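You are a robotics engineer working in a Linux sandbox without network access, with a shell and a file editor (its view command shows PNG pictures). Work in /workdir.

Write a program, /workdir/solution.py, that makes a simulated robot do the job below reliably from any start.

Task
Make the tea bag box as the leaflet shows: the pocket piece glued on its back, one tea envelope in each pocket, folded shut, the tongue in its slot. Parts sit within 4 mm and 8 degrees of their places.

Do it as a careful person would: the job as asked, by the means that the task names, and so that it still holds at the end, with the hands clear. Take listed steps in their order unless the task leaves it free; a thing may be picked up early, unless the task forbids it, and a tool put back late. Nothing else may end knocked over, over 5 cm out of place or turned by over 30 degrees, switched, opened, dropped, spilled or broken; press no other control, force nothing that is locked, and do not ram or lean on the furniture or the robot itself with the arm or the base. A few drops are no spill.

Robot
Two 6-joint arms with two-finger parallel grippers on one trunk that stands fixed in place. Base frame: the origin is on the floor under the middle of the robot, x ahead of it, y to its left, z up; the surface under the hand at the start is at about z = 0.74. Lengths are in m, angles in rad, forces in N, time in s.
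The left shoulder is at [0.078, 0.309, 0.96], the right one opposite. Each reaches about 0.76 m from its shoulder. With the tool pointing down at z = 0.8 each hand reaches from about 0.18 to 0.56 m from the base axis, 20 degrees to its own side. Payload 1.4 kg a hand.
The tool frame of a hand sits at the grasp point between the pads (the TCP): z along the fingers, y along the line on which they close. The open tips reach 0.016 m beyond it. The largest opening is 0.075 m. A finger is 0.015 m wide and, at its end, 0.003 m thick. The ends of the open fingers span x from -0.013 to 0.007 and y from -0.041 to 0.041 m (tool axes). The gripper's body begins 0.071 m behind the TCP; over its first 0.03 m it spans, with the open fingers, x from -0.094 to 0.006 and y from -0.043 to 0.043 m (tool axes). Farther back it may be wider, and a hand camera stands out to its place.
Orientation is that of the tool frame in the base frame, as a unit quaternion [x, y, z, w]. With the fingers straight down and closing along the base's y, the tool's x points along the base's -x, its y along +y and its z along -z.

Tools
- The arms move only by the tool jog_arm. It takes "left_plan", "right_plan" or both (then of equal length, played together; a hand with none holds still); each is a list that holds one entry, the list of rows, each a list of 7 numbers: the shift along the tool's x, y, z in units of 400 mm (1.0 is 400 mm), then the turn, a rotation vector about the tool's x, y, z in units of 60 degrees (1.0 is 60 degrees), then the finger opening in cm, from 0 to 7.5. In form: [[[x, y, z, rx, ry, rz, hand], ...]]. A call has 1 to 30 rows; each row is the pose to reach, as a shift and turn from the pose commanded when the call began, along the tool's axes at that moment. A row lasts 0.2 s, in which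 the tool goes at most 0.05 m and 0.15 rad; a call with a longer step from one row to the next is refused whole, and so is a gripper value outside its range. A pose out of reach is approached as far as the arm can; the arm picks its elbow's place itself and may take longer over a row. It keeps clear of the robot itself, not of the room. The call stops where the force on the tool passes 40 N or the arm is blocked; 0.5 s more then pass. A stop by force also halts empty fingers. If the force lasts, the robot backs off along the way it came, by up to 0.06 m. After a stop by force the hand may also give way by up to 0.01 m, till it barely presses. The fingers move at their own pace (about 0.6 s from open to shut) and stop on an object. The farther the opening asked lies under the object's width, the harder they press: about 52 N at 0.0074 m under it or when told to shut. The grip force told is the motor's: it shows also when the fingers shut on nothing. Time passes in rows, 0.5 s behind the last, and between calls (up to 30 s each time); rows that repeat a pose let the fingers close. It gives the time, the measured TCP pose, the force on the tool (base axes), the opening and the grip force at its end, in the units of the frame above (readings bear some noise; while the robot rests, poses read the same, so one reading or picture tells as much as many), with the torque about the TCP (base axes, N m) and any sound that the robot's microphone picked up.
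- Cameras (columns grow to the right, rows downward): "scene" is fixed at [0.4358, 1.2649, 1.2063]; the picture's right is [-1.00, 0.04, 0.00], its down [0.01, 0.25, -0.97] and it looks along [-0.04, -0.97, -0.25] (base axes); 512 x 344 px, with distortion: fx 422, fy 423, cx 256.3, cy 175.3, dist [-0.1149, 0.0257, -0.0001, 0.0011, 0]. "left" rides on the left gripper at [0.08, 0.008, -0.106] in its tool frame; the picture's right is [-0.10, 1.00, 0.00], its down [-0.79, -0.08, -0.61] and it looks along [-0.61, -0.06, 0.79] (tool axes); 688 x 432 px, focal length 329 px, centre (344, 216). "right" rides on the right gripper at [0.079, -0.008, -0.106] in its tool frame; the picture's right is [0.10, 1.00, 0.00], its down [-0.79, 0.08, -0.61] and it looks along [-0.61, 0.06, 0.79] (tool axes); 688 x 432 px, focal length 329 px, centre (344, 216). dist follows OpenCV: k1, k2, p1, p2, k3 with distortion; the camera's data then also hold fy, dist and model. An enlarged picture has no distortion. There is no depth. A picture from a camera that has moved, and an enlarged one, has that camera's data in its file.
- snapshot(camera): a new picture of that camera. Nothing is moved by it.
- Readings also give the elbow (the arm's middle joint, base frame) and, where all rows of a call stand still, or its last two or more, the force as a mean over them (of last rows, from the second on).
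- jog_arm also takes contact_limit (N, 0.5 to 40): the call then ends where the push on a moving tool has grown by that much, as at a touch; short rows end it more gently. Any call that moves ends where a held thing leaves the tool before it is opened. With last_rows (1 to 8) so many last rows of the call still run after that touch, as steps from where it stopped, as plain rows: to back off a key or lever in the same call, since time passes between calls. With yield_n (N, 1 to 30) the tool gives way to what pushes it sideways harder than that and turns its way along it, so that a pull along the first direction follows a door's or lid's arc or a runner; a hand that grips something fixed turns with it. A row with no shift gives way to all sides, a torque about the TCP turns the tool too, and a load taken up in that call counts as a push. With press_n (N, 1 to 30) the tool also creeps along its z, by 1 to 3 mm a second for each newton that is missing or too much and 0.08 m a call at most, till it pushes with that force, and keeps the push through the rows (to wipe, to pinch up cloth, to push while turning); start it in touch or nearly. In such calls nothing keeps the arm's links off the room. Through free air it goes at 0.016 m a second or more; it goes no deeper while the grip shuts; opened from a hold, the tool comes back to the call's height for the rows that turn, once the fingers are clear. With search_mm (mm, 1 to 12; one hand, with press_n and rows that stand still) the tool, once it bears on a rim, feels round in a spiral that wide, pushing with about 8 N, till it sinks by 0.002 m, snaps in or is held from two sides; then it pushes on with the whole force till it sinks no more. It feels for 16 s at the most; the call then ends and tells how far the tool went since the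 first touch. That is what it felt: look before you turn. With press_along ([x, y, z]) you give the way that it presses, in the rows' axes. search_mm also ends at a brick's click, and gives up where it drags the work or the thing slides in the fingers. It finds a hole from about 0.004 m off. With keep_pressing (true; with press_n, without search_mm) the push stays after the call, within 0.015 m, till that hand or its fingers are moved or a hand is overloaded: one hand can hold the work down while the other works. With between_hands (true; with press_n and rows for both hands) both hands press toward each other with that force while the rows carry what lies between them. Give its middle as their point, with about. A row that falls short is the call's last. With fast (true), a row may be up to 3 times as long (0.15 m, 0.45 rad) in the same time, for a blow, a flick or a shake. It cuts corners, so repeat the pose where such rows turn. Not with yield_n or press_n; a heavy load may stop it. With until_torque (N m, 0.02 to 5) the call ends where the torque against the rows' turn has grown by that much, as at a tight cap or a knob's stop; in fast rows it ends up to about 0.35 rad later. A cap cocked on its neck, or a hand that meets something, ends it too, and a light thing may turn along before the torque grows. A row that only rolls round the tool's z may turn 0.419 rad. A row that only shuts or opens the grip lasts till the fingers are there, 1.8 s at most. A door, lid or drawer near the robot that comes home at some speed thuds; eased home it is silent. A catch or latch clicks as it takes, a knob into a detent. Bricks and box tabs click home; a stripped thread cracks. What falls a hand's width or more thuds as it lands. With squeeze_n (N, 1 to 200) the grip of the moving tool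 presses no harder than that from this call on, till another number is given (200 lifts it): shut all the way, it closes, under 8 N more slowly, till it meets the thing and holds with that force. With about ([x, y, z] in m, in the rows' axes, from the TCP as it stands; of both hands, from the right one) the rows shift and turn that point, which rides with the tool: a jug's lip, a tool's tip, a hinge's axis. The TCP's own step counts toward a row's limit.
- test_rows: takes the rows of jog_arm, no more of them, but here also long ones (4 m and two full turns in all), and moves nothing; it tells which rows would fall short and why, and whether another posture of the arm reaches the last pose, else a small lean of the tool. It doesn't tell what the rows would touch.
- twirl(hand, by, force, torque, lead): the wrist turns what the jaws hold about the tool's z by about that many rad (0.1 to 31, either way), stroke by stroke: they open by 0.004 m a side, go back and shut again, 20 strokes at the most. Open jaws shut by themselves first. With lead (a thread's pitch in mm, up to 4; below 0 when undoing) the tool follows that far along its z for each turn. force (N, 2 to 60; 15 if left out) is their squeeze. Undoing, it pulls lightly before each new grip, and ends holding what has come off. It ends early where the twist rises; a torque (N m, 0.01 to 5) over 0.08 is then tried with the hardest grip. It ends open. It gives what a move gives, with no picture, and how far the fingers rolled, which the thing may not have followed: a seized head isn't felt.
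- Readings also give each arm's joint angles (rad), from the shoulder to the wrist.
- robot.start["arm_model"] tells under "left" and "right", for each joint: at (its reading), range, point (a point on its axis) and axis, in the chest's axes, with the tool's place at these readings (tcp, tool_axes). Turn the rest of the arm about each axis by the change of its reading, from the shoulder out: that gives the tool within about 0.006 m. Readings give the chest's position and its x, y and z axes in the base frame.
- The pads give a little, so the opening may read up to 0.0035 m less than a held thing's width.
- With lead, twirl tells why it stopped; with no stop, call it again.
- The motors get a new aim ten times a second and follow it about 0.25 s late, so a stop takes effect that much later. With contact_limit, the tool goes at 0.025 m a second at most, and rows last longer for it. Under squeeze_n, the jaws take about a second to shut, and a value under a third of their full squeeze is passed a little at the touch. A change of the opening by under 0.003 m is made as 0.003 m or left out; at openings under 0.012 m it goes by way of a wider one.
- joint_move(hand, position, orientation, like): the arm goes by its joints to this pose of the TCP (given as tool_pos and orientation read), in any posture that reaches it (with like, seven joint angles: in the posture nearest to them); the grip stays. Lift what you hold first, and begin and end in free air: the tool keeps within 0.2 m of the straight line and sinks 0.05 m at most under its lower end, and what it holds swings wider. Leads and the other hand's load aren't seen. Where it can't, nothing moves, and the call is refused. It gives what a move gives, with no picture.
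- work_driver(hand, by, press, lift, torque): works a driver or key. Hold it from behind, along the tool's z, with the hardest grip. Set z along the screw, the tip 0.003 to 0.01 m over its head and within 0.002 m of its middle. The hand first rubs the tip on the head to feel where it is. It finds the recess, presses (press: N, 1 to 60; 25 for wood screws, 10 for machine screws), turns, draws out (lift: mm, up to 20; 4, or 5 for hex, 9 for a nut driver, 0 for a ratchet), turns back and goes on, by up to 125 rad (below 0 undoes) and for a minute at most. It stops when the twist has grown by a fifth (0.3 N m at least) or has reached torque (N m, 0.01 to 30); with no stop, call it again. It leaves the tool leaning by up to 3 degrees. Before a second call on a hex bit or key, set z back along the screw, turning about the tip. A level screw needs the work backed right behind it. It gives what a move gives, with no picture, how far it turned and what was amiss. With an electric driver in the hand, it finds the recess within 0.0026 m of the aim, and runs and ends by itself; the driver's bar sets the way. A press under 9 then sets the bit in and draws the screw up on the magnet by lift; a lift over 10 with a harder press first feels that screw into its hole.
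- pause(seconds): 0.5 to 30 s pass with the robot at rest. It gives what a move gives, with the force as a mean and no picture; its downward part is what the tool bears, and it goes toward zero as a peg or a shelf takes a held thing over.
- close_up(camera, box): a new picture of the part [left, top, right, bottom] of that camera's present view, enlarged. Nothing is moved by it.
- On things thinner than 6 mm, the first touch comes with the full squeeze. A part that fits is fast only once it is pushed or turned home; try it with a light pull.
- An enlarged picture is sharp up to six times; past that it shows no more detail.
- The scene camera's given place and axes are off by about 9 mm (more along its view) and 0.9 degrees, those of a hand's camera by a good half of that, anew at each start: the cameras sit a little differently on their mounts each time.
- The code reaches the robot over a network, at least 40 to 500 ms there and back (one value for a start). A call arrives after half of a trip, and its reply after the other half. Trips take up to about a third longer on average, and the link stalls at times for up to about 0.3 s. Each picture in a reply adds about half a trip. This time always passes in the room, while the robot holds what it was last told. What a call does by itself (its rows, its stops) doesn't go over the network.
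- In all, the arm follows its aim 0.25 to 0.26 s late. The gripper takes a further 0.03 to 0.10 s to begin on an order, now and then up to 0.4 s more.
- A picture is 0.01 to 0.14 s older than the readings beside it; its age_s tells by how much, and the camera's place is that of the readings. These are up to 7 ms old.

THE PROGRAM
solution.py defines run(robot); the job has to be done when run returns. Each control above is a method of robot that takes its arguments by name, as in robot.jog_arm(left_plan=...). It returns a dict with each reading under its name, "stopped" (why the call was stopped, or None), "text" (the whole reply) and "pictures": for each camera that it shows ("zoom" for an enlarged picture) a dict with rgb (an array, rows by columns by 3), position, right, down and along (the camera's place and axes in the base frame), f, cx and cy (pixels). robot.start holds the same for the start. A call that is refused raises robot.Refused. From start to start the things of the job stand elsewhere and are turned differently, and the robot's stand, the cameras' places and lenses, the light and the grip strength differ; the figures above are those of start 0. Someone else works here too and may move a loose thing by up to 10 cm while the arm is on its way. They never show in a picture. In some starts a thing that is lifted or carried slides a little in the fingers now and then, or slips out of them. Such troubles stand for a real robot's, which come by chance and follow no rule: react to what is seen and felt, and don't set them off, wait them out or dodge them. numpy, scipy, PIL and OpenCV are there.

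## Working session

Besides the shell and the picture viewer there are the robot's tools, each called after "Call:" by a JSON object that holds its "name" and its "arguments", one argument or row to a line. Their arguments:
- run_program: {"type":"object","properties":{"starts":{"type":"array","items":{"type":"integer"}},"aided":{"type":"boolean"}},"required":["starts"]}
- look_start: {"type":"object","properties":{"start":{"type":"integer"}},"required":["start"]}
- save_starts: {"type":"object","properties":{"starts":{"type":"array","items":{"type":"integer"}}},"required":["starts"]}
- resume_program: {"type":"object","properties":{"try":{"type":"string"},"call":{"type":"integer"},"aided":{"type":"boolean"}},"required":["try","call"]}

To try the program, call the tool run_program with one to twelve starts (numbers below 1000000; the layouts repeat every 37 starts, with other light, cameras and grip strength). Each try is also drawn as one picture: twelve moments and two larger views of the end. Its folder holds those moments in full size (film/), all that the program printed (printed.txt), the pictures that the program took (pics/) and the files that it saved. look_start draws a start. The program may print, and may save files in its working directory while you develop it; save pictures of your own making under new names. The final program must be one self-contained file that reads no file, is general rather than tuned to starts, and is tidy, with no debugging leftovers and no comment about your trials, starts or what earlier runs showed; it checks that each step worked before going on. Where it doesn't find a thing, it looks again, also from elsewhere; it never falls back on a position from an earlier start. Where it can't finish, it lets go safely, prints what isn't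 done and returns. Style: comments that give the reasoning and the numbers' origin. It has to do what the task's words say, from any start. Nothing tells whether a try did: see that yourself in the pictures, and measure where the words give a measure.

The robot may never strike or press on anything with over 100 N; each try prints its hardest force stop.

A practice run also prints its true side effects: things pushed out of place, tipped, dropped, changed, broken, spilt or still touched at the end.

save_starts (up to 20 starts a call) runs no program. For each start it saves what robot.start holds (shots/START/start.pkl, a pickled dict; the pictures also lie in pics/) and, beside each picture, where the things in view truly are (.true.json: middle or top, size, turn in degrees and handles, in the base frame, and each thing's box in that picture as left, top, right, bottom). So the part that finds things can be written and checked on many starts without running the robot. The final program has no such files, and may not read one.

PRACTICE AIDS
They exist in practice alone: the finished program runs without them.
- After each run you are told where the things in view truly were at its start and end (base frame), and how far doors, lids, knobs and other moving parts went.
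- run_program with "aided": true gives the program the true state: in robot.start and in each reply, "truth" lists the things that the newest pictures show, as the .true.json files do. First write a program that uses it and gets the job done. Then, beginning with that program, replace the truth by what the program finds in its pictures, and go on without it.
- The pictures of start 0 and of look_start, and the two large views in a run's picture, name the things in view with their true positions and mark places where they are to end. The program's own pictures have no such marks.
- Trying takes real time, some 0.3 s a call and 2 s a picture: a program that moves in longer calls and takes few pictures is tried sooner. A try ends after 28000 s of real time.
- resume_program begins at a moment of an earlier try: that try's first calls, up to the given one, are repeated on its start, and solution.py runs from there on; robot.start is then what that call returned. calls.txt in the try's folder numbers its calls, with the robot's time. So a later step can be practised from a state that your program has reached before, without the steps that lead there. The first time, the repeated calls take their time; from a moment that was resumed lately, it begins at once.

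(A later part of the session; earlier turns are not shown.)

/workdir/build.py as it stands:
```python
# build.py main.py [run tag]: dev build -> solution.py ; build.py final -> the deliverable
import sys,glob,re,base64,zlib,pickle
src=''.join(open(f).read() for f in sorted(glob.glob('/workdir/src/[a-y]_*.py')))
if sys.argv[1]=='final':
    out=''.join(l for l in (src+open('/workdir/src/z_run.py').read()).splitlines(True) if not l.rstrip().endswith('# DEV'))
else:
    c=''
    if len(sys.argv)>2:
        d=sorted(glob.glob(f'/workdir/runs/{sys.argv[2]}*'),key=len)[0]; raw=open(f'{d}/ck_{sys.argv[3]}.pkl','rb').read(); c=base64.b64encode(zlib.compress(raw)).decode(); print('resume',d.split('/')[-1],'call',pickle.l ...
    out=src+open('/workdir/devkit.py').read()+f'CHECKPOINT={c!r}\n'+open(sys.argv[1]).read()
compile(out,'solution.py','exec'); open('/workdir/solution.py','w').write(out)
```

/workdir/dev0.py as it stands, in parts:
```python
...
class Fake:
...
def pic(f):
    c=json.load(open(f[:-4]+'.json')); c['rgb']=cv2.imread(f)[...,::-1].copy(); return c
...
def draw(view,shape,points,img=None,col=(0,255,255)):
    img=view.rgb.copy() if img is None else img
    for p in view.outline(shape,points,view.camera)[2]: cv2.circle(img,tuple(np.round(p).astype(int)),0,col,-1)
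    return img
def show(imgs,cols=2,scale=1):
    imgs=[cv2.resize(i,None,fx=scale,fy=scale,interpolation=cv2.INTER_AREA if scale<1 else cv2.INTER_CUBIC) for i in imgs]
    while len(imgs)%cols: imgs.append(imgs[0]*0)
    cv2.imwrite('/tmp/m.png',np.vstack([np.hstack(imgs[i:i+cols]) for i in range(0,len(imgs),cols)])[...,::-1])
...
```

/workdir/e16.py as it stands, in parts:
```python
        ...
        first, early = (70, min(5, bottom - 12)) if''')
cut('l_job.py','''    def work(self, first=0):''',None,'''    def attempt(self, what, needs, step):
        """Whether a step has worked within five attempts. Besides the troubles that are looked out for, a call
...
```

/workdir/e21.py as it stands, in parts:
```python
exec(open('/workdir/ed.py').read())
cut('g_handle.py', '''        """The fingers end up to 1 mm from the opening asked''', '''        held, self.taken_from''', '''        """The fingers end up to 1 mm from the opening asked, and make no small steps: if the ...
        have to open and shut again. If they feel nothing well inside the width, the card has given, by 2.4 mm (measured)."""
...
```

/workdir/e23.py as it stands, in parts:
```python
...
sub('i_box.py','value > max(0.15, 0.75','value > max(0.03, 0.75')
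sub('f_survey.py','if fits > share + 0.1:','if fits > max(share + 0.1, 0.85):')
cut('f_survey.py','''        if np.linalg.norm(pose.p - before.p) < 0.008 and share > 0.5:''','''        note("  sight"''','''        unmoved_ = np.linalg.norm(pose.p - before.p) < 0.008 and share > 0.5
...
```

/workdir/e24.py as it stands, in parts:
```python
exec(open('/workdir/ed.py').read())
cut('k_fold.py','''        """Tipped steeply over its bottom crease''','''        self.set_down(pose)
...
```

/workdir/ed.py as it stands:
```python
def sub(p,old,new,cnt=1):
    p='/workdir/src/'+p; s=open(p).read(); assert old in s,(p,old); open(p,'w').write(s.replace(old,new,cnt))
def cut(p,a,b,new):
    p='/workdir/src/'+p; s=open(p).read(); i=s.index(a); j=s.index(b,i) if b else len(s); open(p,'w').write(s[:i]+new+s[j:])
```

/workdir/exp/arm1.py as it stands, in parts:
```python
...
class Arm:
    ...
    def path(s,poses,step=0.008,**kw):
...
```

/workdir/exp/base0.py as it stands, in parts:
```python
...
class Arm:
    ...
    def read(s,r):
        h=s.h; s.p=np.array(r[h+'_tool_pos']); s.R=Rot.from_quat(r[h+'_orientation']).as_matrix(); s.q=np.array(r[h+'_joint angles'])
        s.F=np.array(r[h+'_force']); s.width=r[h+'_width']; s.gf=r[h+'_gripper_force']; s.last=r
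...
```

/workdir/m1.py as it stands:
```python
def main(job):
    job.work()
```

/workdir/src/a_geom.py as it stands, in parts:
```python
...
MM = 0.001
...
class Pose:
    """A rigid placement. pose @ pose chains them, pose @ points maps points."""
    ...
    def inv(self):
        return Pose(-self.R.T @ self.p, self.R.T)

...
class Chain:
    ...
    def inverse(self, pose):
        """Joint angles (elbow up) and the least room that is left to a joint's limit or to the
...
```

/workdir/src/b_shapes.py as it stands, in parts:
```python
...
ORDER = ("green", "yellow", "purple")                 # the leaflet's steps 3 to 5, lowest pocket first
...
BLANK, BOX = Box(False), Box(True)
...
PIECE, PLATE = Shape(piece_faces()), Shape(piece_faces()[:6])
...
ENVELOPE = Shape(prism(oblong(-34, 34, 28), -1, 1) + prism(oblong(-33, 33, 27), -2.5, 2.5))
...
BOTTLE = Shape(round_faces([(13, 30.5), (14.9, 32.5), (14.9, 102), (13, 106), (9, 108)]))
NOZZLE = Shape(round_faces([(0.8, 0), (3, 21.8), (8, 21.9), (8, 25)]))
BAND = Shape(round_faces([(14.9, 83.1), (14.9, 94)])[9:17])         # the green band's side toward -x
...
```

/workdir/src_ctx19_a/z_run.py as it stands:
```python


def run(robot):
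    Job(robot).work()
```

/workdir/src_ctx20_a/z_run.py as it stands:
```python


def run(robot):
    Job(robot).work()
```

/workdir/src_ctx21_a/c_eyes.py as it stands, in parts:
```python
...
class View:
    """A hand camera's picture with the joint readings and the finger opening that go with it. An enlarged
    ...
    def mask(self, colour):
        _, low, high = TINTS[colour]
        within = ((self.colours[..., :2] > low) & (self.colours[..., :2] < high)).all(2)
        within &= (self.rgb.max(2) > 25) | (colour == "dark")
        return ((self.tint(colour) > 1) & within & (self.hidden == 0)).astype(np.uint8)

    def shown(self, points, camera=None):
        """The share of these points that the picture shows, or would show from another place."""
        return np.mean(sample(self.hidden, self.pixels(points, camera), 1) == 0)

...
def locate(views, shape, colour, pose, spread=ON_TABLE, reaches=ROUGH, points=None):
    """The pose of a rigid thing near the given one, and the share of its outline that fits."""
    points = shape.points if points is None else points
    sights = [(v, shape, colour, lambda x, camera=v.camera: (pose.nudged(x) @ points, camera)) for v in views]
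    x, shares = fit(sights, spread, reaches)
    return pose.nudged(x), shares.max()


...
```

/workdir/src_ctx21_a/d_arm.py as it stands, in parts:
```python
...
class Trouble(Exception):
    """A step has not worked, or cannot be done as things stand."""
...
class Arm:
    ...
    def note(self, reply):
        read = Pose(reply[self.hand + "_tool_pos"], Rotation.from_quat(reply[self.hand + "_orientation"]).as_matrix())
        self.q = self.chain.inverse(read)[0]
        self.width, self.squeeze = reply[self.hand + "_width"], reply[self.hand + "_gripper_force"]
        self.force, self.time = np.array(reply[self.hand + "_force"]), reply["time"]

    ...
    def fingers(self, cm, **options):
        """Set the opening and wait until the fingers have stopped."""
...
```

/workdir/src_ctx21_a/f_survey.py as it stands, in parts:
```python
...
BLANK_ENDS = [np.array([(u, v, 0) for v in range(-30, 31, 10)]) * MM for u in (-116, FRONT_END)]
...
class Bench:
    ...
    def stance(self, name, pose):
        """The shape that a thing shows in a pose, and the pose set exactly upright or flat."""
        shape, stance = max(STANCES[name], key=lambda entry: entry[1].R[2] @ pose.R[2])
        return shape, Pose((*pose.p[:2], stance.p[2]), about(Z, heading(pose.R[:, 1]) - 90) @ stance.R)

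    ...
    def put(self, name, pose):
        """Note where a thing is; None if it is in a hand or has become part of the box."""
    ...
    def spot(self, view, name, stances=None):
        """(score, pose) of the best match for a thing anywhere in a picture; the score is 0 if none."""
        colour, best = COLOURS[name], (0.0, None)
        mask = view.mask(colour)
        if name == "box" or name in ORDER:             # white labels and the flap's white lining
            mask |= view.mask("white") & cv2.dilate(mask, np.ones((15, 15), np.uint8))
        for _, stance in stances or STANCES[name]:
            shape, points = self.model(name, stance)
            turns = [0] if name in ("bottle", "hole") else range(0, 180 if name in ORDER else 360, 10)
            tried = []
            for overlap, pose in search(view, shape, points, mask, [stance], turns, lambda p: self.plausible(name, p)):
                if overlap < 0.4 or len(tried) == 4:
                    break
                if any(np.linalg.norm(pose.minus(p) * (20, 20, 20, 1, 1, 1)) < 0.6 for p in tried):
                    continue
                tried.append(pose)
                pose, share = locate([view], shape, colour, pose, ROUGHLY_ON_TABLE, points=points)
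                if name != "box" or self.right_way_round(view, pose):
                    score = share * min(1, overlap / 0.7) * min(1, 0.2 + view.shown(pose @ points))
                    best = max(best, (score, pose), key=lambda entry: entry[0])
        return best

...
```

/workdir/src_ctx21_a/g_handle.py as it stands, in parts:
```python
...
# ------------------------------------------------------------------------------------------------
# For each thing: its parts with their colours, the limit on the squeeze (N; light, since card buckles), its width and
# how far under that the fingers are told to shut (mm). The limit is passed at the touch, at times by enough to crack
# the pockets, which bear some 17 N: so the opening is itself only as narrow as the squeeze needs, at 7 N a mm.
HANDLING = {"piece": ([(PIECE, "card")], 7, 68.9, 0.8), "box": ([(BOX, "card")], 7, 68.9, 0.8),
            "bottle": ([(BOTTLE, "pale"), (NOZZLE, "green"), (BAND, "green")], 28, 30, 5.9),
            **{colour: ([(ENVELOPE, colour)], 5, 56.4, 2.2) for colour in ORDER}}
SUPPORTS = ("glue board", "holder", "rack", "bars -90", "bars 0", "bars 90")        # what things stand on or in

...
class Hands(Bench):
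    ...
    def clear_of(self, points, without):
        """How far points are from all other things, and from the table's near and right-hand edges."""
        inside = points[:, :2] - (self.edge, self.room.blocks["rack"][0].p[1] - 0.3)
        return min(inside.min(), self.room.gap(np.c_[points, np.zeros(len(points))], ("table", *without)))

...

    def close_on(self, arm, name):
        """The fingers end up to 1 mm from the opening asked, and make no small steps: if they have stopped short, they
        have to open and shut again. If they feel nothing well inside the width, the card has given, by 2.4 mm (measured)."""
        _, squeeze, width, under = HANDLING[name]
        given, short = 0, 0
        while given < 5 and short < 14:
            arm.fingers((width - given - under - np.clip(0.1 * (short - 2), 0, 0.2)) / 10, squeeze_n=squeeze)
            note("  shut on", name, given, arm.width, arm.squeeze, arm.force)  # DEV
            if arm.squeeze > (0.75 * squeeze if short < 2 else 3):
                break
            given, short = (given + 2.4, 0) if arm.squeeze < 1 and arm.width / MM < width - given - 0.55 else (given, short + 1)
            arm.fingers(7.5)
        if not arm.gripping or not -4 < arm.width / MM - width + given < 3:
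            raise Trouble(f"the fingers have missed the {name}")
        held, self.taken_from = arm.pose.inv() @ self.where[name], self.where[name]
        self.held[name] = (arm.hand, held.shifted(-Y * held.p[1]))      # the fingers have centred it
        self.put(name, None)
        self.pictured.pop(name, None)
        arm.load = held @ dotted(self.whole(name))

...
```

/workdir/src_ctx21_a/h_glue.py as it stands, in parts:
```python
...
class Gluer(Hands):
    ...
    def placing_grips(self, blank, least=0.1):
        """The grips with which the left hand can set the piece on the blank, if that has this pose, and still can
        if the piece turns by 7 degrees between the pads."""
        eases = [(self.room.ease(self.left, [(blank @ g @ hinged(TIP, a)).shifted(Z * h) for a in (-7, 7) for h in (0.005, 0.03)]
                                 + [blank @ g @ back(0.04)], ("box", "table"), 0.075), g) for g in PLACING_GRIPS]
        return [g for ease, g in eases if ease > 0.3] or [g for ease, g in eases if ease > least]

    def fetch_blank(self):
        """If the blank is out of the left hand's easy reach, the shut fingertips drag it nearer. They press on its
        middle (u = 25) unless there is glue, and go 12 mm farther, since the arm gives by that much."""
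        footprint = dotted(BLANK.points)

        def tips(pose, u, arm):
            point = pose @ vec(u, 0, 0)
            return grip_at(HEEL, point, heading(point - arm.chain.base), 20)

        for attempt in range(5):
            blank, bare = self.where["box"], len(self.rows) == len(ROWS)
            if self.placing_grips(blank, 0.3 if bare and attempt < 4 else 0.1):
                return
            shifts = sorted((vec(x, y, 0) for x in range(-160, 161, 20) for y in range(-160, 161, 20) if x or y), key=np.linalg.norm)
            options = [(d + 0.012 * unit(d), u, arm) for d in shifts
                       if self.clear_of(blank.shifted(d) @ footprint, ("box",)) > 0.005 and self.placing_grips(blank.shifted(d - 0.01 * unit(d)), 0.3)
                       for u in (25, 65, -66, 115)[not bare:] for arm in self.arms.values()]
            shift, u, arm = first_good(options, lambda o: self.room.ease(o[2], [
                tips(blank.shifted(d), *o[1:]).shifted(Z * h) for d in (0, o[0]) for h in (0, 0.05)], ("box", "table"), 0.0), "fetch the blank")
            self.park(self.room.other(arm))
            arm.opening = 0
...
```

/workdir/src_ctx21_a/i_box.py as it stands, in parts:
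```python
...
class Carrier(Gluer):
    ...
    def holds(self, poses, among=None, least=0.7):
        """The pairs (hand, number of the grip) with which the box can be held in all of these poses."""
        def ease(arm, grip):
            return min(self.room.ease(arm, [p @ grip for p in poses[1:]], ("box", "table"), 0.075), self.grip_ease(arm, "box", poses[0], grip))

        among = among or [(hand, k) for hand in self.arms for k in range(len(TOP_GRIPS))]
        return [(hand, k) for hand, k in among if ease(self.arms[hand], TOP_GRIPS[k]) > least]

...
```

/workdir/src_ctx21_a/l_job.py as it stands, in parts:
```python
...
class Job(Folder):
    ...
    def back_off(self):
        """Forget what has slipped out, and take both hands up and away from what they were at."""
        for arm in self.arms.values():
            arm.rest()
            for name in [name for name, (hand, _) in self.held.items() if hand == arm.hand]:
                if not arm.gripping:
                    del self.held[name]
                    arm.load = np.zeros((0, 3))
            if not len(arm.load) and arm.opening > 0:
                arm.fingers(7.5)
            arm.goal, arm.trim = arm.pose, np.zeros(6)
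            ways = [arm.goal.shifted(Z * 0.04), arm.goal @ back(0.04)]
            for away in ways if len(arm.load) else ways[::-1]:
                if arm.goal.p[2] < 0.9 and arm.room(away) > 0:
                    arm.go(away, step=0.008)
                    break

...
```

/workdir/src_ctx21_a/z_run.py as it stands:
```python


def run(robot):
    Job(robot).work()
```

Call:
{"name": "resume_program", "arguments": {
  "try": "115_start79",
  "call": 158,
  "aided": true
}}

```text
start 79: the program ran to its end; ended at 482 s after 240 calls; force stops 0; side effects: none; picture: runs/130_start79/film.png
truly, at the start (base frame, m): tea bag box middle [0.425, 0.023, 0.741], turned -64.0 degrees; pleated pocket piece middle [0.398, 0.274, 0.792], turned -96.0 degrees; tea envelope middle [0.514, -0.204, 0.782], turned -80.0 degrees; tea envelope middle [0.337, -0.236, 0.782], turned -80.0 degrees; tea envelope middle [0.426, -0.22, 0.782], turned -80.0 degrees; sachet board middle [0.426, -0.22, 0.753], turned -80.0 degrees; tea bag box front middle [0.31, -0.033, 0.741], turned to 0.0 degrees (shut 90.0, open 0.0); craft glue middle [0.54, 0.259, 0.814], turned -96.0 degrees; glue board middle [0.456, 0.268, 0.765], turned -96.0 degrees; tea bag box bottom middle [0.367, -0.006, 0.741], turned to 0.0 degrees (shut 90.0, open 0.0); tea towel middle [0.626, 0.567, 0.761], its own corners [[0.507, 0.638, 0.747], [0.507, 0.482, 0.759], [0.743, 0.496, 0.747], [0.743, 0.637, 0.747]], 32% lying open; linen tray middle [0.625, 0.565, 0.76], turned -90.0 degrees; tea bag box top middle [0.485, 0.052, 0.741], turned to 0.0 degrees (shut 90.0, open 0.0); tea bag box flap middle [0.516, 0.067, 0.741], turned to 0.0 degrees (shut 90.0, open 0.0); leaflet middle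 [0.702, -0.046, 0.873], turned -91.0 degrees; tea bag box tongue middle [0.533, 0.076, 0.741], turned to 0.0 degrees (shut 90.0, open 0.0)
truly, at the end (base frame, m): tea bag box middle [0.425, 0.023, 0.741], turned -64.0 degrees; pleated pocket piece middle [0.4, 0.274, 0.792], turned -95.0 degrees; tea envelope middle [0.514, -0.204, 0.782], turned -80.0 degrees; tea envelope middle [0.337, -0.236, 0.782], turned -80.0 degrees; tea envelope middle [0.426, -0.22, 0.782], turned -80.0 degrees; glue board middle [0.456, 0.268, 0.765], turned -96.0 degrees; craft glue middle [0.54, 0.259, 0.814], turned -96.0 degrees; tea bag box top middle [0.485, 0.052, 0.741], turned to 0.0 degrees (shut 90.0, open 0.0); tea bag box flap middle [0.516, 0.067, 0.741], turned to 0.0 degrees (shut 90.0, open 0.0); tea bag box tongue middle [0.533, 0.076, 0.741], turned to 0.0 degrees (shut 90.0, open 0.0); tea bag box bottom middle [0.367, -0.006, 0.741], turned to 0.0 degrees (shut 90.0, open 0.0); tea bag box front middle [0.31, -0.033, 0.741], turned to 0.0 degrees (shut 90.0, open 0.0); sachet board middle [0.426, -0.22, 0.753], turned -80.0 degrees; linen tray middle [0.625, 0.565, 0.76], turned -90.0 degrees; tea towel middle [0.626, 0.567, 0.761], its own corners [[0.507, 0.638, 0.747], [0.507, 0.482, 0.759], [0.743, 0.496, 0.747], [0.743, 0.637, 0.747]], 32% lying open; leaflet middle [0.702, -0.046, 0.873], turned -91.0 degrees
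truly, parts that move: tea bag box front turns from 90 (shut) to 0 (open) degrees: 0 at the start, 0 to 0 on the way, 0 at the end; tea bag box bottom turns from 90 (shut) to 0 (open) degrees: 0 at the start, 0 to 0 on the way, 0 at the end; tea bag box top turns from 90 (shut) to 0 (open) degrees: 0 at the start, 0 to 0 on the way, 0 at the end; tea bag box flap turns from 90 (shut) to 0 (open) degrees: 0 at the start, 0 to 0 on the way, 0 at the end; tea bag box tongue turns from 90 (shut) to 0 (open) degrees: 0 at the start, 0 to 0 on the way, 0 at the end
```

```bash
cd /workdir; cut -d' ' -f3- runs/130*/out.txt | paste - - - - -
```

```text
7 68.6/2.8 68.0/6.0	7 68.6/2.9 68.0/5.2	7 68.6/2.9 68.3/4.5	7 68.6/2.3 67.8/5.5	7 68.3/2.4 67.5/7.7
7 68.3/2.1 68.0/4.0	7 68.3/2.5 67.2/7.1	   !! ['stopped in row 2 (left hand): the held thing left the tool; the commanded pose is now the measured one']	7 68.3/1.6 66.4/3.0	7 68.0/0.0 65.5/8.9
7 67.5/0.1 67.5/0.1	7 67.5/0.1 67.5/0.0	7 70.6/0.0 65.5/9.3	7 70.6/0.1 65.5/9.3	7 70.6/0.2 65.5/9.3
7 67.5/0.0 67.5/0.1	7 70.6/0.1 65.5/9.6	7 70.6/0.0 65.5/9.2	7 70.6/0.1 65.5/9.3	7 70.6/0.0 65.5/9.3
7 70.6/0.1 67.5/0.0	7.9 70.6/0.2 65.5/9.3	7.9 67.5/0.0 67.5/0.2	7.9 70.6/0.1 65.5/9.3	7.9 70.6/0.1 67.5/0.0
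7.9 70.6/0.2 65.5/9.3	7.9 70.6/0.0 65.5/9.1	7.9 70.6/0.1 67.5/0.0	7.9 67.5/0.1 67.5/0.0	7.9 70.6/0.2 65.5/9.4
7.9 67.5/0.0 67.5/0.0	7.9 70.6/0.0 65.5/9.6	7.9 70.6/0.0 65.5/9.3	7.9 70.6/0.1 65.5/9.5	7.9 70.6/0.0 65.5/9.8
7.9 70.6/0.1 65.5/9.2	7.9 70.6/0.0 65.5/9.4	7.9 67.5/0.0 67.5/0.1	7.9 68.6/0.0 66.4/4.6	7.9 68.0/0.0 65.5/8.9
7.9 67.5/0.0 67.5/0.1	9 68.6/0.0 66.4/4.2	9 68.0/0.1 65.5/8.7	9 70.6/0.0 65.5/9.3	9 70.6/0.1 65.5/9.5
9 67.5/0.0 67.5/0.1	9 68.6/0.1 65.8/7.1	9 67.8/0.1 65.8/6.5	9 67.8/0.1 66.1/6.4	9 68.0/0.0 65.5/9.3
9 70.6/0.0 67.5/0.0	11 70.6/0.1 65.5/9.3	11 70.6/0.1 65.5/9.0	11 68.6/0.0 65.8/7.6	11 67.8/0.1 65.8/6.5
11 67.8/0.1 66.1/6.6	   !! ['stopped in row 2 (left hand): the held thing left the tool; the commanded pose is now the measured one']	11 68.0/0.0 66.1/6.1	11 68.0/0.1 66.1/5.6	   !! ['stopped in row 2 (left hand): the held thing left the tool; the commanded pose is now the measured one']
11 68.0/0.0 66.1/6.2	   !! ['stopped in row 2 (left hand): the held thing left the tool; the commanded pose is now the measured one']	11 68.0/0.1 66.1/6.2	11 68.0/0.0 66.1/5.8	end cpu 0.9727
```

```bash
cd /workdir && cat > e25.py <<'E'
exec(open('/workdir/ed.py').read())
cut('g_handle.py','# For each thing: its parts with their colours','SUPPORTS =','''# For each thing: its parts with their colours, the limit on the squeeze (N; light, since card buckles), its width and
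# the opening that is asked first (mm). The limit is passed at a quick touch, by enough to dent or crack the pockets:
# so for them the first opening is still clear of the pleats.
HANDLING = {"piece": ([(PIECE, "card")], 7, 68.9, 72), "box": ([(BOX, "card")], 7, 68.9, 72),
            "bottle": ([(BOTTLE, "pale"), (NOZZLE, "green"), (BAND, "green")], 28, 30, 24.1),
            **{colour: ([(ENVELOPE, colour)], 5, 56.4, 54.2) for colour in ORDER}}
''')
cut('g_handle.py','    def close_on(','        held, self.taken_from =','''    def close_on(self, arm, name):
        """The fingers go on in steps of 3 mm, the least that they make: so they meet the thing slowly, and the limit
        on the squeeze holds. Their aim lies 1 mm under the opening for each 7 N. Card may have given by up to 5 mm."""
        _, squeeze, width, asked = HANDLING[name]
        for _ in range(6):
            arm.fingers(asked / 10, squeeze_n=squeeze)
            note("  shut on", name, asked, arm.width, arm.squeeze, arm.force)  # DEV
            if arm.squeeze > 0.65 * squeeze or arm.width / MM < width - 6:
                break
            asked = arm.width / MM - arm.squeeze / 7 - 3.05
        if not arm.gripping or not -6 < arm.width / MM - width < 3:
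            raise Trouble(f"the fingers have missed the {name}")
''')
sub('l_job.py','''                if not arm.gripping:
                    del self.held[name]
                    arm.load = np.zeros((0, 3))
''','''                if not arm.gripping:
                    fallen, arm.load = arm.pose @ self.held.pop(name)[1], np.zeros((0, 3))
                    if name == "box":       # it is never carried high, so it lies about where it was held
                        self.put(name, self.stance(name, fallen)[1])
''')
E
cat ed.py; python3 e25.py; grep -n "HANDLING\|close_on\|squeeze_n" src/*.py | cut -c1-170; sed -n 1,94p src/c_eyes.py; sed -n 260,336p src/c_eyes.py
```

```text
def sub(p,old,new,cnt=1):
    p='/workdir/src/'+p; s=open(p).read(); assert old in s,(p,old); open(p,'w').write(s.replace(old,new,cnt))
def cut(p,a,b,new):
    p='/workdir/src/'+p; s=open(p).read(); i=s.index(a); j=s.index(b,i) if b else len(s); open(p,'w').write(s[:i]+new+s[j:])
src/g_handle.py:9:HANDLING = {"piece": ([(PIECE, "card")], 7, 68.9, 72), "box": ([(BOX, "card")], 7, 68.9, 72),
src/g_handle.py:92:        self.close_on(arm, name)
src/g_handle.py:95:    def close_on(self, arm, name):
src/g_handle.py:98:        _, squeeze, width, asked = HANDLING[name]
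src/g_handle.py:100:            arm.fingers(asked / 10, squeeze_n=squeeze)
src/g_handle.py:114:        return [(shape, BOX.folded(self.angles) if shape is BOX else shape.points, colour) for shape, colour in HANDLING[name][0]]
src/h_glue.py:86:        self.close_on(arm, "bottle")
src/k_fold.py:185:        arm.fingers(0.3, squeeze_n=200)
src/k_fold.py:213:        arm.fingers(0, squeeze_n=8)


# ------------------------------------------------------------------------------------------------
# Seeing. Each thing is told from the table by a ratio of colours, which shadows and exposure leave
# alone, and is located by fitting its model's outline to the edges of that ratio.
# ------------------------------------------------------------------------------------------------
# A colour is log(R/G), log(B/G) and -log(G), less the table's. In the first two, card lies near
# (0.14, 0.23) and up to (0.6, 0.1) in its own shade, the envelopes near (-0.6, -0.1), (0, -0.6) and
# (0.1, 0.7), and white near (-0.3, 0.3). For each tint: weights that give 1 about halfway from the
# table, and bounds on the first two.
TINTS = {"card": ((3.7, 3.7, 0), (-0.03, -1), (2, 0.45)), "green": ((-3, 0, 0), (-2, -0.45), (0, 0.15)),
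         "yellow": ((0, -3.3, 0), (-0.3, -2), (0.2, 0)), "purple": ((0, 2.4, 0), (-0.08, 0.47), (0.45, 2)),
         "white": ((-2.7, 2.7, 0), (-2, 0.1), (-0.1, 1)), "pale": ((-1.2, 5.5, 0), (-2, 0.1), (0, 1)),
         "dark": ((0, 0, 1.1), (-2, -2), (2, 2))}
TINTS["face"] = TINTS["card"]       # but its edges are sought where it darkens: the card's cut edges are nearly black


class View:
    """A hand camera's picture with the joint readings and the finger opening that go with it. An enlarged
    picture takes the table's colour from the whole one."""

    def __init__(self, arm, picture, whole=None):
        self.arm, self.q, self.opening = arm, arm.q, arm.width
        self.rgb = np.asarray(picture["rgb"])
        # Pixel centres are whole numbers here; the camera's data count from the picture's corner.
        self.f, self.centre = picture["f"], np.array([picture["cx"], picture["cy"]]) - 0.5
        self.hidden, self.zoom = np.zeros(self.rgb.shape[:2], np.uint8), self.f / whole.f if whole else 1
        for part in (finger_points(1, self.opening), finger_points(-1, self.opening), HAND_BODY):
            self.hide(part, arm.mount(), 2)
        smooth = cv2.GaussianBlur(self.rgb.astype(np.float32), (0, 0), 0.7) + 8
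        logs = np.log(np.dstack([smooth[..., ::2], np.ones_like(self.hidden)]) / smooth[..., 1:2])
        # The table is what lies near (0.28, -0.34).
        wood = logs[(np.abs(logs[..., :2] - (0.32, -0.36)) < (0.12, 0.15)).all(2) & (self.hidden == 0)]
        self.wood = whole.wood if whole else np.median(wood, 0) if len(wood) > 5000 else np.float32((0.28, -0.34, -4.8))
        self.colours = logs - self.wood
        # The same differences without the logarithm: where two colours blur, these mix evenly.
        self.linear = (np.exp(self.colours) - 1) * smooth[..., 1:2]
        self.colours *= 1 + np.clip(smooth[..., 1:2] - 125, 0, 60) / 100        # bright parts are paler

    @property
    def camera(self):
        return self.arm.camera(self.q)

    def hide(self, points, camera=None, margin=0):
        """Leave out what lies behind the convex body with these corners, and a margin (px) round it."""
        camera = camera or self.camera
        points = points[(camera.inv() @ points)[:, 2] > 0.005]
        if len(points) > 2:
            corners = np.clip(self.pixels(points, camera), -20000, 20000).astype(np.int32)
            cv2.fillConvexPoly(self.hidden, cv2.convexHull(corners), 1)
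            cv2.polylines(self.hidden, [cv2.convexHull(corners)], True, 1, round(2 * margin * self.zoom) + 1)

    def pixels(self, points, camera=None):
        d = (camera or self.camera).inv() @ points
        return self.centre + self.f * d[..., :2] / np.maximum(d[..., 2:], 0.002)

    def rays(self, pixels):
        d = (np.asarray(pixels, float) - self.centre) / self.f
        return np.concatenate([d, np.ones_like(d[..., :1])], -1) @ self.camera.R.T

    def on_level(self, pixels, z):
        """Where the lines of sight through these pixels meet a height."""
        rays, eye = self.rays(pixels), self.camera.p
        return eye + rays * (z - eye[2]) / np.minimum(rays[..., 2:], -0.02)

    def tint(self, colour):
        return self.colours @ np.float32(TINTS[colour][0])

    def mask(self, colour):
        _, low, high = TINTS[colour]
        within = ((self.colours[..., :2] > low) & (self.colours[..., :2] < high)).all(2)
        within &= (self.rgb.max(2) > 25) | (colour == "dark")
        return ((self.tint(colour) > 1) & within & (self.hidden == 0)).astype(np.uint8)

    def shown(self, points, camera=None):
        """The share of these points that the picture shows, or would show from another place."""
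        return np.mean(sample(self.hidden, self.pixels(points, camera), 1) == 0)

    def silhouette(self, shape, points, camera=None, scale=1.0):
        corners = (np.clip(self.pixels(points, camera), -20000, 20000) + 0.5) * scale - 0.5
        corners = np.round(corners * 16).astype(np.int32)
        image = np.zeros([round(n * scale) for n in self.hidden.shape], np.uint8)
        for face in shape.faces:
            cv2.fillConvexPoly(image, corners[face], 1, cv2.LINE_8, 4)
        return image

    def without(self, shape, points, camera=None):
        """The same view with a thing left out, and 2 px round it."""
        view, margin = copy.copy(self), np.ones((round(4 * self.zoom) + 3,) * 2, np.uint8)
        view.hidden = self.hidden | cv2.dilate(self.silhouette(shape, points, camera), margin)
        return view

    def outline(self, shape, points, camera):
        """Samples of the model's outline, every 3 px: the edges' ends, the share of the way between

def match_piece(view, bare, place, ranges):
    """Before the blank, the piece shows only by the sharp steps in brightness at its edges; shadows are softer.
    Finds the x within +-ranges at which place(x), the piece's points, has the most such steps along its edges,
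    and their mean sharpness (0 to 1). The pleats' long edges are easily taken for each other, so they count
    for less, and edges against the table, in the view bare that leaves out the blank, for much more."""
    points = place(0 * ranges)
    ends, share = visible_edges(view, PIECE, points)
    pixels, tangents = view.pixels(along(points, ends, share)), np.diff(view.pixels(points)[ends], axis=1)[:, 0]
    tangents /= np.linalg.norm(tangents, axis=1, keepdims=True)
    normals = tangents[:, ::-1] * (1, -1)
    line = pixels[:, None] + np.arange(-160, 161)[:, None] / 4 * normals[:, None]       # 40 px each way, in quarters

    def slope(image, blur):
        rows = [map_coordinates(image, (line + t * tangents[:, None]).T[::-1], order=1, mode="nearest").T for t in (-1.5, 0, 1.5)]
        return 4 * np.abs(gaussian_filter1d(np.mean(rows, 0), 4 * blur, axis=1, order=1))

    brightness = np.log(view.rgb.sum(2) + 24.0)
    sharp = np.maximum(slope(brightness, 1) - slope(brightness, 3), 0) * (sample(view.hidden, line, 1) == 0)
    sharp /= sharp + 0.02
    outer = slope(np.clip(view.tint("card"), 0.5, 1.5), 1.5) * (sample(bare.hidden, line, 1) == 0)
    worth = sharp * (1 + 32 * outer) * np.where(np.ptp(PIECE.points[ends, 0], axis=1) > 0.05, 0.4, 1)[:, None]
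    shifts = np.array([np.sum((view.pixels(along(place(x), ends, share)) - pixels) * normals, 1) for x in np.diag(ranges)])

    def mean(values, tries):
        return values[np.arange(len(line)), np.clip(np.round(4 * tries @ shifts).astype(int) + 160, 0, 320)].mean(1)

    best, rng = np.zeros((1, len(ranges))), np.random.default_rng(0)
    for width, count in ((1, 12000), (0.3, 3000), (0.1, 2000), (0.03, 1000)):
        tries = np.r_[best, rng.choice(best, count) + rng.uniform(-width, width, (count, len(ranges)))]
        best = tries[np.argsort(-mean(worth, tries))[:count // 100]]
    return best[0] * ranges, mean(sharp, best[:1])[0]


def unmoved(before, view, region):
    """Whether the fine shading inside a region matches best at the same height in both pictures."""
    logs = [np.log(v.rgb[..., 0].astype(np.float32) + 8) for v in (before, view)]
    a, b = (np.tanh(10 * (cv2.GaussianBlur(g, (0, 0), 1) - cv2.GaussianBlur(g, (0, 0), 3))) for g in logs)
    region = cv2.erode(region & (1 - view.hidden), np.ones((7, 7), np.uint8)) > 0
    match = [np.corrcoef(a[region], np.roll(b, k, 0)[region])[0, 1] for k in range(-8, 9)]
    note("  unmoved", np.argmax(match) - 8, max(match))  # DEV
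    return abs(np.argmax(match) - 8) <= 1 and max(match) > 0.5


def search(view, shape, points, mask, stances, turns, allowed):
    """Candidates [(overlap, pose)], best first, for a thing that may be at any allowed place, in one
    of the stances (poses at the right height) and turned in any way. Each blob of the mask is
    compared with the model's silhouette, in a picture of a quarter the size."""
    camera, scale = view.camera, 0.25
    mask, hidden = (cv2.resize(m.astype(np.float32), None, fx=scale, fy=scale, interpolation=cv2.INTER_AREA) > 0.3
                    for m in (mask, view.hidden))
    count, labels = cv2.connectedComponents(cv2.morphologyEx(mask.astype(np.uint8), cv2.MORPH_CLOSE, np.ones((3, 3), np.uint8)))
    middle, found = (points.min(0) + points.max(0)) / 2, []

    def centre_of(region, z):
        rows, columns = np.nonzero(region)
        return view.on_level((np.array([columns.mean(), rows.mean()]) + 0.5) / scale - 0.5, z)

    for k in range(1, count):
        blob = np.zeros(mask.shape, np.uint8)       # filled, since labels and glue make holes in it
        cv2.fillConvexPoly(blob, cv2.convexHull(cv2.findNonZero((labels == k).astype(np.uint8))), 1)
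        blob = (blob > 0) & ~hidden
        for stance in stances if blob.sum() > 15 else []:
            z = (stance @ middle)[2]
            target = centre_of(blob, z)
            for angle in turns if allowed(target) else []:
                pose = Pose(R=about(Z, angle)) @ stance
                pose = pose.shifted(target - pose @ middle)
                for last in [False] * 4 + [True]:
                    drawn = (view.silhouette(shape, pose @ points, camera, scale) > 0) & ~hidden
                    if not drawn.any():
                        break
                    if last:
                        found.append((np.sum(drawn & (mask | blob)) / np.sum(drawn | blob), pose))
                    else:
                        pose = pose.shifted(target - centre_of(drawn, z))
    return sorted(found, key=lambda entry: -entry[0])
```

Call:
{"name": "save_starts", "arguments": {
  "starts": [20]
}}

```text
shots/20: start.pkl, pics/000_scene.true.json, pics/000_right.true.json, pics/000_left.true.json
```

```bash
cd /workdir && cat >> dev0.py <<'E'
def raw_view(job,f):
    "a View of a picture of a final-build run (no calibration)"
    p=pic(f); a=job.arms['left' if 'left' in os.path.basename(f) else 'right']
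    cam=Pose(p['position'],Rotation.from_matrix(np.transpose([p['right'],p['down'],p['along']])).as_matrix())
    a.q=a.chain.inverse(cam@a.given_mount.inv())[0]; return View(a,p)
E
cat > t140.py <<'E'
exec(open('/workdir/dev0.py').read())
job=Job(Fake(pickle.load(open('shots/20/start.pkl','rb'))))
fs=sorted(glob.glob('runs/123_start20/pics/*_right.png'))[1:20]
ims=[]
for f in fs:
    v=raw_view(job,f); score,pose=job.spot(v,'box'); share=0
    if pose is not None:
        pose,share=locate([v],BLANK,'card',pose,(0.02,0.02,0.02,0.05,0.05,0.1))
        note(f[-13:],score,share,pose,[round(v.shown(pose@e),2) for e in BLANK_ENDS])
    else: note(f[-13:],'none')
    im=v.rgb.copy(); im[v.mask('card')>0]=(im[v.mask('card')>0]*0.5+(0,0,127)).astype(np.uint8)
    ims.append(draw(v,BLANK,pose@BLANK.points,im) if pose is not None else im)
show(ims[1:7],3,0.75)
E
python3 t140.py
```

```text
011_right.png 0.9895 0.9843 ([441.1 -19.7 743.2] mm, [ 2.4  0.8 -8.1] deg) [np.float64(1.0), np.float64(0.0)]
016_right.png 0.4183 0.6527 ([544.3 -51.7 741. ] mm, [  2.1   0.1 172.2] deg) [np.float64(1.0), np.float64(1.0)]
021_right.png none
028_right.png none
032_right.png 0.4405 0.6207 ([563.9 -54.3 746.1] mm, [ -0.9  -1.3 171.8] deg) [np.float64(1.0), np.float64(1.0)]
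037_right.png none
042_right.png none
050_right.png 0.0323 0.0856 ([516.8 -78.  746.7] mm, [ -0.9   2.9 156.7] deg) [np.float64(1.0), np.float64(0.86)]
053_right.png none
058_right.png none
062_right.png none
067_right.png 0.4644 0.8159 ([521.6 -47.5 729. ] mm, [  2.2  -0.  172.7] deg) [np.float64(1.0), np.float64(1.0)]
070_right.png none
074_right.png none
079_right.png 0.8307 0.8491 ([538.5 -56.2 744.4] mm, [  0.4  -0.8 172. ] deg) [np.float64(0.71), np.float64(1.0)]
083_right.png none
088_right.png 0.7086 0.8093 ([525.7 -47.6 720.4] mm, [  7.8  -0.1 171.7] deg) [np.float64(1.0), np.float64(1.0)]
110_right.png none
115_right.png none
```

View /tmp/m.png

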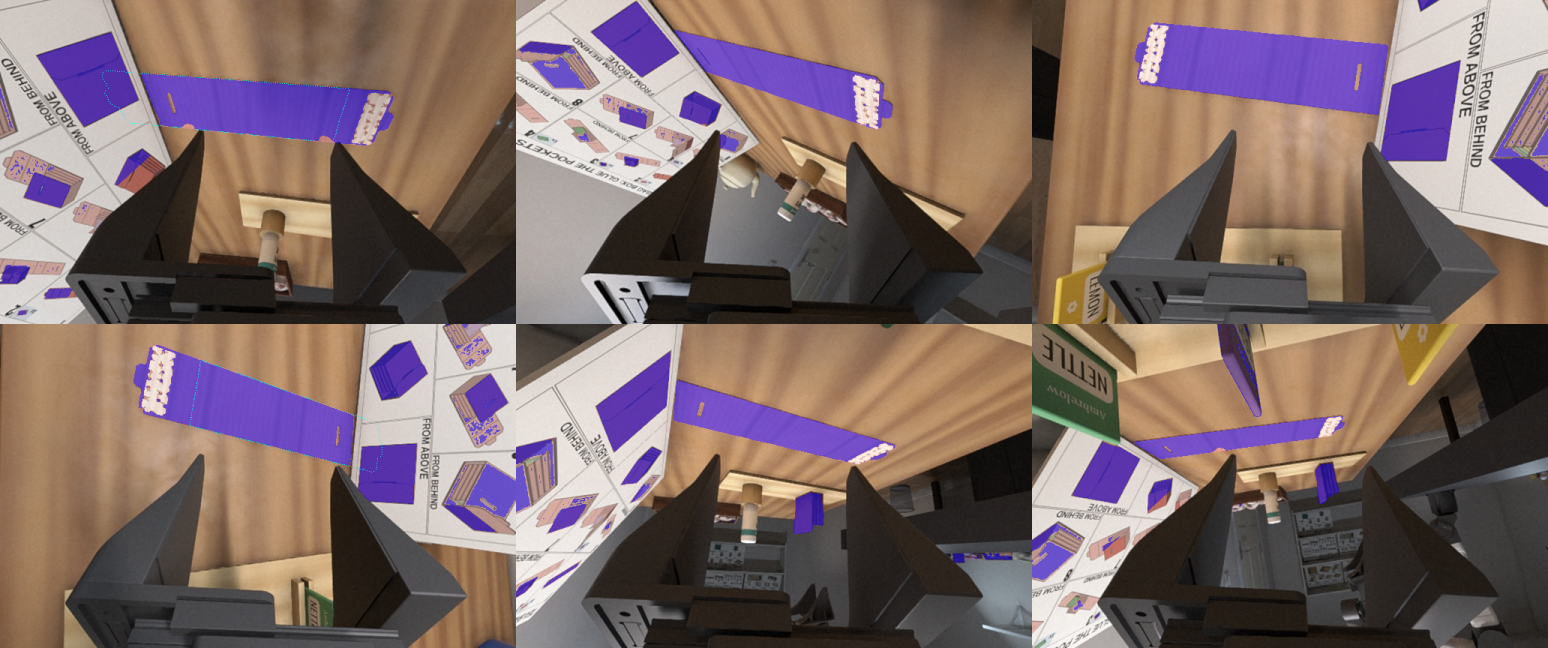

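```bash
cd /workdir && cat > e26.py <<'E'
exec(open('/workdir/ed.py').read())
sub('f_survey.py','''        mask = view.mask(colour)
        if name == "box" or''','''        mask = view.mask(colour)
        if name == "box":                              # it may reach up to the leaflet, whose drawings have its colour
            mask = not_amid(mask, view.mask("white"))
        if name == "box" or''')
sub('c_eyes.py','''def search(view,''','''def not_amid(mask, paper):
    """The mask without those of its patches that have mostly paper round them."""
    count, labels = cv2.connectedComponents(mask)
    near = cv2.dilate(labels.astype(np.float32), np.ones((9, 9), np.uint8)).astype(int) * (mask == 0)
    amid = np.bincount(near.ravel(), paper.ravel(), count) > 0.45 * np.bincount(near.ravel(), minlength=count)
    return mask & ~amid[labels]


def search(view,''')
sub('h_glue.py','''        """If the blank is out of the left hand's easy reach, the shut fingertips drag it nearer. They press on its
        middle (u = 25) unless there is glue, and go 12 mm farther, since the arm gives by that much."""''',
'''        """If the blank is out of the left hand's easy reach or may be under the leaflet's foot, the shut fingertips drag it
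        nearer. They press on its middle (u = 25) unless there is glue, and go 12 mm farther, since the arm gives by that much."""''')
sub('h_glue.py','''            if self.placing_grips(blank, 0.3 if bare and attempt < 4 else 0.1):
                return''','''            clear = attempt > 1 or not bare or self.clear_of(blank @ footprint, ("box",)) > -0.008
            if clear and self.placing_grips(blank, 0.3 if bare and attempt < 4 else 0.1):
                return''')
E
python3 e26.py; python3 t140.py; cat src/e_room.py; sed -n 60,69p src/h_glue.py
```

```text
011_right.png 0.9895 0.9843 ([441.1 -19.7 743.2] mm, [ 2.4  0.8 -8.1] deg) [np.float64(1.0), np.float64(0.0)]
016_right.png 0.988 0.9879 ([438.2 -34.7 740.1] mm, [ 1.2  1.4 -7.6] deg) [np.float64(1.0), np.float64(1.0)]
021_right.png 1.0 1.0 ([441.7 -34.1 730.6] mm, [-1.3  0.9 -7.5] deg) [np.float64(1.0), np.float64(1.0)]
028_right.png 1.0 1.0 ([458.1 -42.  746.4] mm, [ 1.6 -0.2 -8.9] deg) [np.float64(1.0), np.float64(1.0)]
032_right.png 0.9842 0.9842 ([452.6 -38.9 746.2] mm, [ 0.5 -0.5 -8.1] deg) [np.float64(1.0), np.float64(1.0)]
037_right.png 0.9868 0.9867 ([445.2 -39.6 748.5] mm, [ 2.3  0.  -8.7] deg) [np.float64(1.0), np.float64(1.0)]
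042_right.png none
050_right.png 0.982 0.9819 ([437.6 -42.4 730.9] mm, [ 0.7  3.5 -8.4] deg) [np.float64(1.0), np.float64(1.0)]
053_right.png 1.0 1.0 ([439.3 -36.5 738.8] mm, [ 0.4  0.4 -7.3] deg) [np.float64(1.0), np.float64(1.0)]
058_right.png 0.9908 0.9953 ([444.9 -28.7 740.8] mm, [ 0.6  1.7 -7.7] deg) [np.float64(1.0), np.float64(1.0)]
062_right.png 1.0 1.0 ([440.9 -34.2 745.1] mm, [ 1.7  0.5 -8.1] deg) [np.float64(1.0), np.float64(1.0)]
067_right.png 0.9921 0.9841 ([437.8 -38.1 732.9] mm, [-0.4  1.5 -7.2] deg) [np.float64(1.0), np.float64(1.0)]
070_right.png 1.0 1.0 ([439.9 -30.5 735.8] mm, [-0.3  0.9 -7.5] deg) [np.float64(1.0), np.float64(1.0)]
074_right.png 1.0 1.0 ([442.4 -34.2 729.8] mm, [-1.2  1.8 -7.7] deg) [np.float64(1.0), np.float64(1.0)]
079_right.png 0.98 0.9801 ([454.5 -44.3 744.2] mm, [ 1.3  0.3 -8. ] deg) [np.float64(1.0), np.float64(1.0)]
083_right.png 0.9834 0.9833 ([438.7 -37.2 741.2] mm, [ 1.4  1.9 -7.8] deg) [np.float64(1.0), np.float64(1.0)]
088_right.png 0.9957 0.9957 ([443.1 -35.9 730.1] mm, [-0.9  3.  -8.4] deg) [np.float64(0.86), np.float64(1.0)]
110_right.png 0.7735 0.958 ([442.1 -17.2 747.8] mm, [ 1.1 -0.3 -8.2] deg) [np.float64(0.29), np.float64(1.0)]
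115_right.png 0.9712 0.9708 ([439.7 -37.9 741. ] mm, [ 1.4  1.9 -7.9] deg) [np.float64(1.0), np.float64(1.0)]


# ------------------------------------------------------------------------------------------------
# The room. The robot does not keep clear of it by itself, so each thing is kept as a block.
# ------------------------------------------------------------------------------------------------
def block(pose, points):
    """The block round some points of a frame: (pose of its middle, half sizes)."""
    low, high = np.min(points, 0), np.max(points, 0)
    return pose @ Pose((low + high) / 2), (high - low) / 2


def first_good(options, ease, what):
    """The first option with an ease of 1, or else the best."""
    best = (0.15, None)
    for option in options:
        best = max(best, (ease(option), option), key=lambda entry: entry[0])
        if best[0] >= 1:
            break
    note("  ease", what, best[0])  # DEV
    if best[1] is None:
        raise Trouble(f"no room to {what}")
    return best[1]


def apart(balls, others):
    """The distances between two sets of balls (x, y, z, radius)."""
    return np.linalg.norm(balls[:, None, :3] - others[:, :3], axis=2) - others[:, 3] - balls[:, 3:]


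class Room:
    def __init__(self, arms):
        self.arms = arms
        # The plate that the arms stand on, as the cameras show it.
        self.blocks = {"plate": block(Pose(), [(-0.3, -0.45, 0.7), (0.16, 0.45, 0.87)])}

    def gap(self, balls, without=(), beside=None):
        """The least distance from these balls to the table, the blocks and another set of balls."""
        gaps = [] if "table" in without else [balls[:, 2] - TABLE - balls[:, 3]]
        for name, (pose, half) in self.blocks.items():
            if name not in without:
                out = np.abs(pose.inv() @ balls[:, :3]) - half
                gaps.append(np.linalg.norm(np.maximum(out, 0), axis=1) + np.minimum(out.max(1), 0) - balls[:, 3])
        return min(np.min(gaps), np.inf if beside is None else apart(balls, beside).min())

    def other(self, arm):
        return self.arms["left" if arm.hand == "right" else "right"]

    def beside(self, arm):
        """The other arm with 35 mm added all round, for poses in which the hands need not be close."""
        return self.other(arm).bulk() + vec(0, 0, 0, 35)

    def ease(self, arm, poses, near=(), opening=None, beside=None):
        """How comfortably the arm takes all these poses: 1 stands for 0.1 rad left in every joint
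        and 15 mm round the hand, and below 0 a pose is out of reach or touches something. The
        fingers and their load may come close to the things named in near. If the box is among them, it is
        left out altogether, so that places to which it is yet to be taken can be rated."""
        least = np.inf
        for pose in poses:
            least = min(least, arm.room(pose) / 0.1)
            if least <= 0:
                return least
        for pose in poses:
            body, fingers = arm.balls(arm.joints_for(pose), opening)
            least = min(least, self.gap(body, {"box"} & set(near), beside) / 0.015, self.gap(fingers, near, beside) / 0.015)
            if least <= 0:
                break
        return least

    def way(self, arm, pose):
        """Joint readings by which the arm gets to a pose. At either end it rises as far as it must to keep clear of
        the room, and swings outward to keep clear of the other arm: the robot may refuse to bring them within 60 mm."""
        beside, ends = self.other(arm).bulk(), (arm.joints_for(arm.goal), arm.joints_for(pose))
        opening, outward = max(arm.width, arm.opening / 100), np.eye(6)[0] * np.sign(arm.chain.base[1]) * arm.chain.signs[0]

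        def gaps(q):
            """20 mm is ample for both."""
            balls = np.concatenate(arm.balls(q, opening))
            return np.array([self.gap(balls), 0.02 + (apart(balls, beside).min() - 0.07) / 2])

        def raised(q, height):
            """Straight up, and as far back toward the arm's base as its reach asks for."""
            at = arm.tool(q)
            for back in (0, 0.03, 0.06, 0.1, 0.15, 0.2):
                above = at.shifted(Z * height + unit((arm.chain.base - at.p) * (1, 1, 0)) * back)
                if arm.room(above) > 0.02:
                    return arm.joints_for(above)
            return np.clip(q - np.array([0, 3, 0, 0, 0, 0]) * height, *arm.chain.limits.T)

        def exits(q):
            """(cost, stations) for the ways of leaving an end."""
            for height in (0, 0.03, 0.07, 0.12, 0.18):
                stations = [q, raised(q, height)] if height else [q]
                yield height, stations
                yield height + 0.1, stations + [stations[-1] + 0.35 * outward]

        if gaps(ends[1])[1] < min(0.008, gaps(ends[0])[1]):
            raise Trouble(f"the other arm is in the {arm.hand} hand's way")
        wanted, best = np.minimum(0.02, np.minimum(*map(gaps, ends)) - (0.002, 0.001)), (-np.inf, None)
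        for _, way in sorted(((a + b, out + home[::-1]) for a, out in exits(ends[0]) for b, home in exits(ends[1])), key=lambda entry: entry[0]):
            spare = np.inf
            for q in (a + (b - a) * s for a, b in zip(way, way[1:]) for s in np.linspace(0, 1, int(np.abs(b - a).max() / 0.06) + 3)):
                # Away from the ends a full 20 mm is asked for, since things may not be quite where they seem.
                away = min(np.linalg.norm(arm.chain.forward(q).p - arm.chain.forward(end).p) for end in ends)
                spare = min(spare, *(gaps(q) - np.minimum(0.02, wanted + (max(0, away - 0.02) / 4, 0))))
                if spare < best[0] + 0.001:
                    break
            else:
                best = (spare, way)
            if best[0] >= 0:
                break
        if best[0] < -0.012:
            raise Trouble(f"no clear way for the {arm.hand} hand")
        return best[1][1:]

    def give_way(self, arm):
        """Move 30 mm straight away from the other arm, but not downward."""
        own, other = arm.bulk(), self.other(arm).bulk()
        i, j = np.unravel_index(apart(own, other).argmin(), (len(own), len(other)))
        away = arm.goal.shifted(0.03 * unit(np.maximum((own[i] - other[j])[:3], (-1, -1, 0))))
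        return self.ease(arm, [away]) > 0 and arm.go(away)

    def travel(self, arm, pose, step=0.035):
        """Take the arm by its joints to a pose."""
        for _ in range(4):
            way, arm.trim = self.way(arm, pose), np.zeros(6)
            if arm.through(way, step):
                arm.goal = pose
                return
            if not (arm.refused and self.give_way(arm)):
                break
        raise Trouble(f"the {arm.hand} hand was stopped on its way")
                arm.press(5, 0.012)
                for share in np.linspace(0, 1, int(np.linalg.norm(shift) / 0.01) + 2)[1:]:
                    arm.go(tips(blank.shifted(shift * share), u, arm).shifted(Z * (arm.goal @ HEEL - blank.p)[2]))
                    arm.press(5, 0.004)
                self.put("box", blank.shifted((arm.pose @ HEEL - blank @ vec(u, 0, 0)) * (1, 1, 0)))
                arm.go(arm.goal.shifted(Z * 0.05))
                self.sight(self.close_look(arm, "box"), "box")
            self.park(arm)
        raise Trouble("the blank cannot be brought within reach")
```

```bash
cd /workdir && python3 build.py m1.py && cat s
```

```text
#!/bin/bash
# summary of all starts of a run
for d in $(ls -d /workdir/runs/${1}*); do echo "== $(basename $d)"; grep -E 'TROUBLE|CRASH|Error|PIECE OFF|  shut [0-9]| bent |heard|end cpu|!!' $d/out.txt | sed 's/box=.*\[\x27  File/ [File/' | cut -c1-${2:-170}; grep DONE $d/out.txt | tail -1 | cut -c1-60; done
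```

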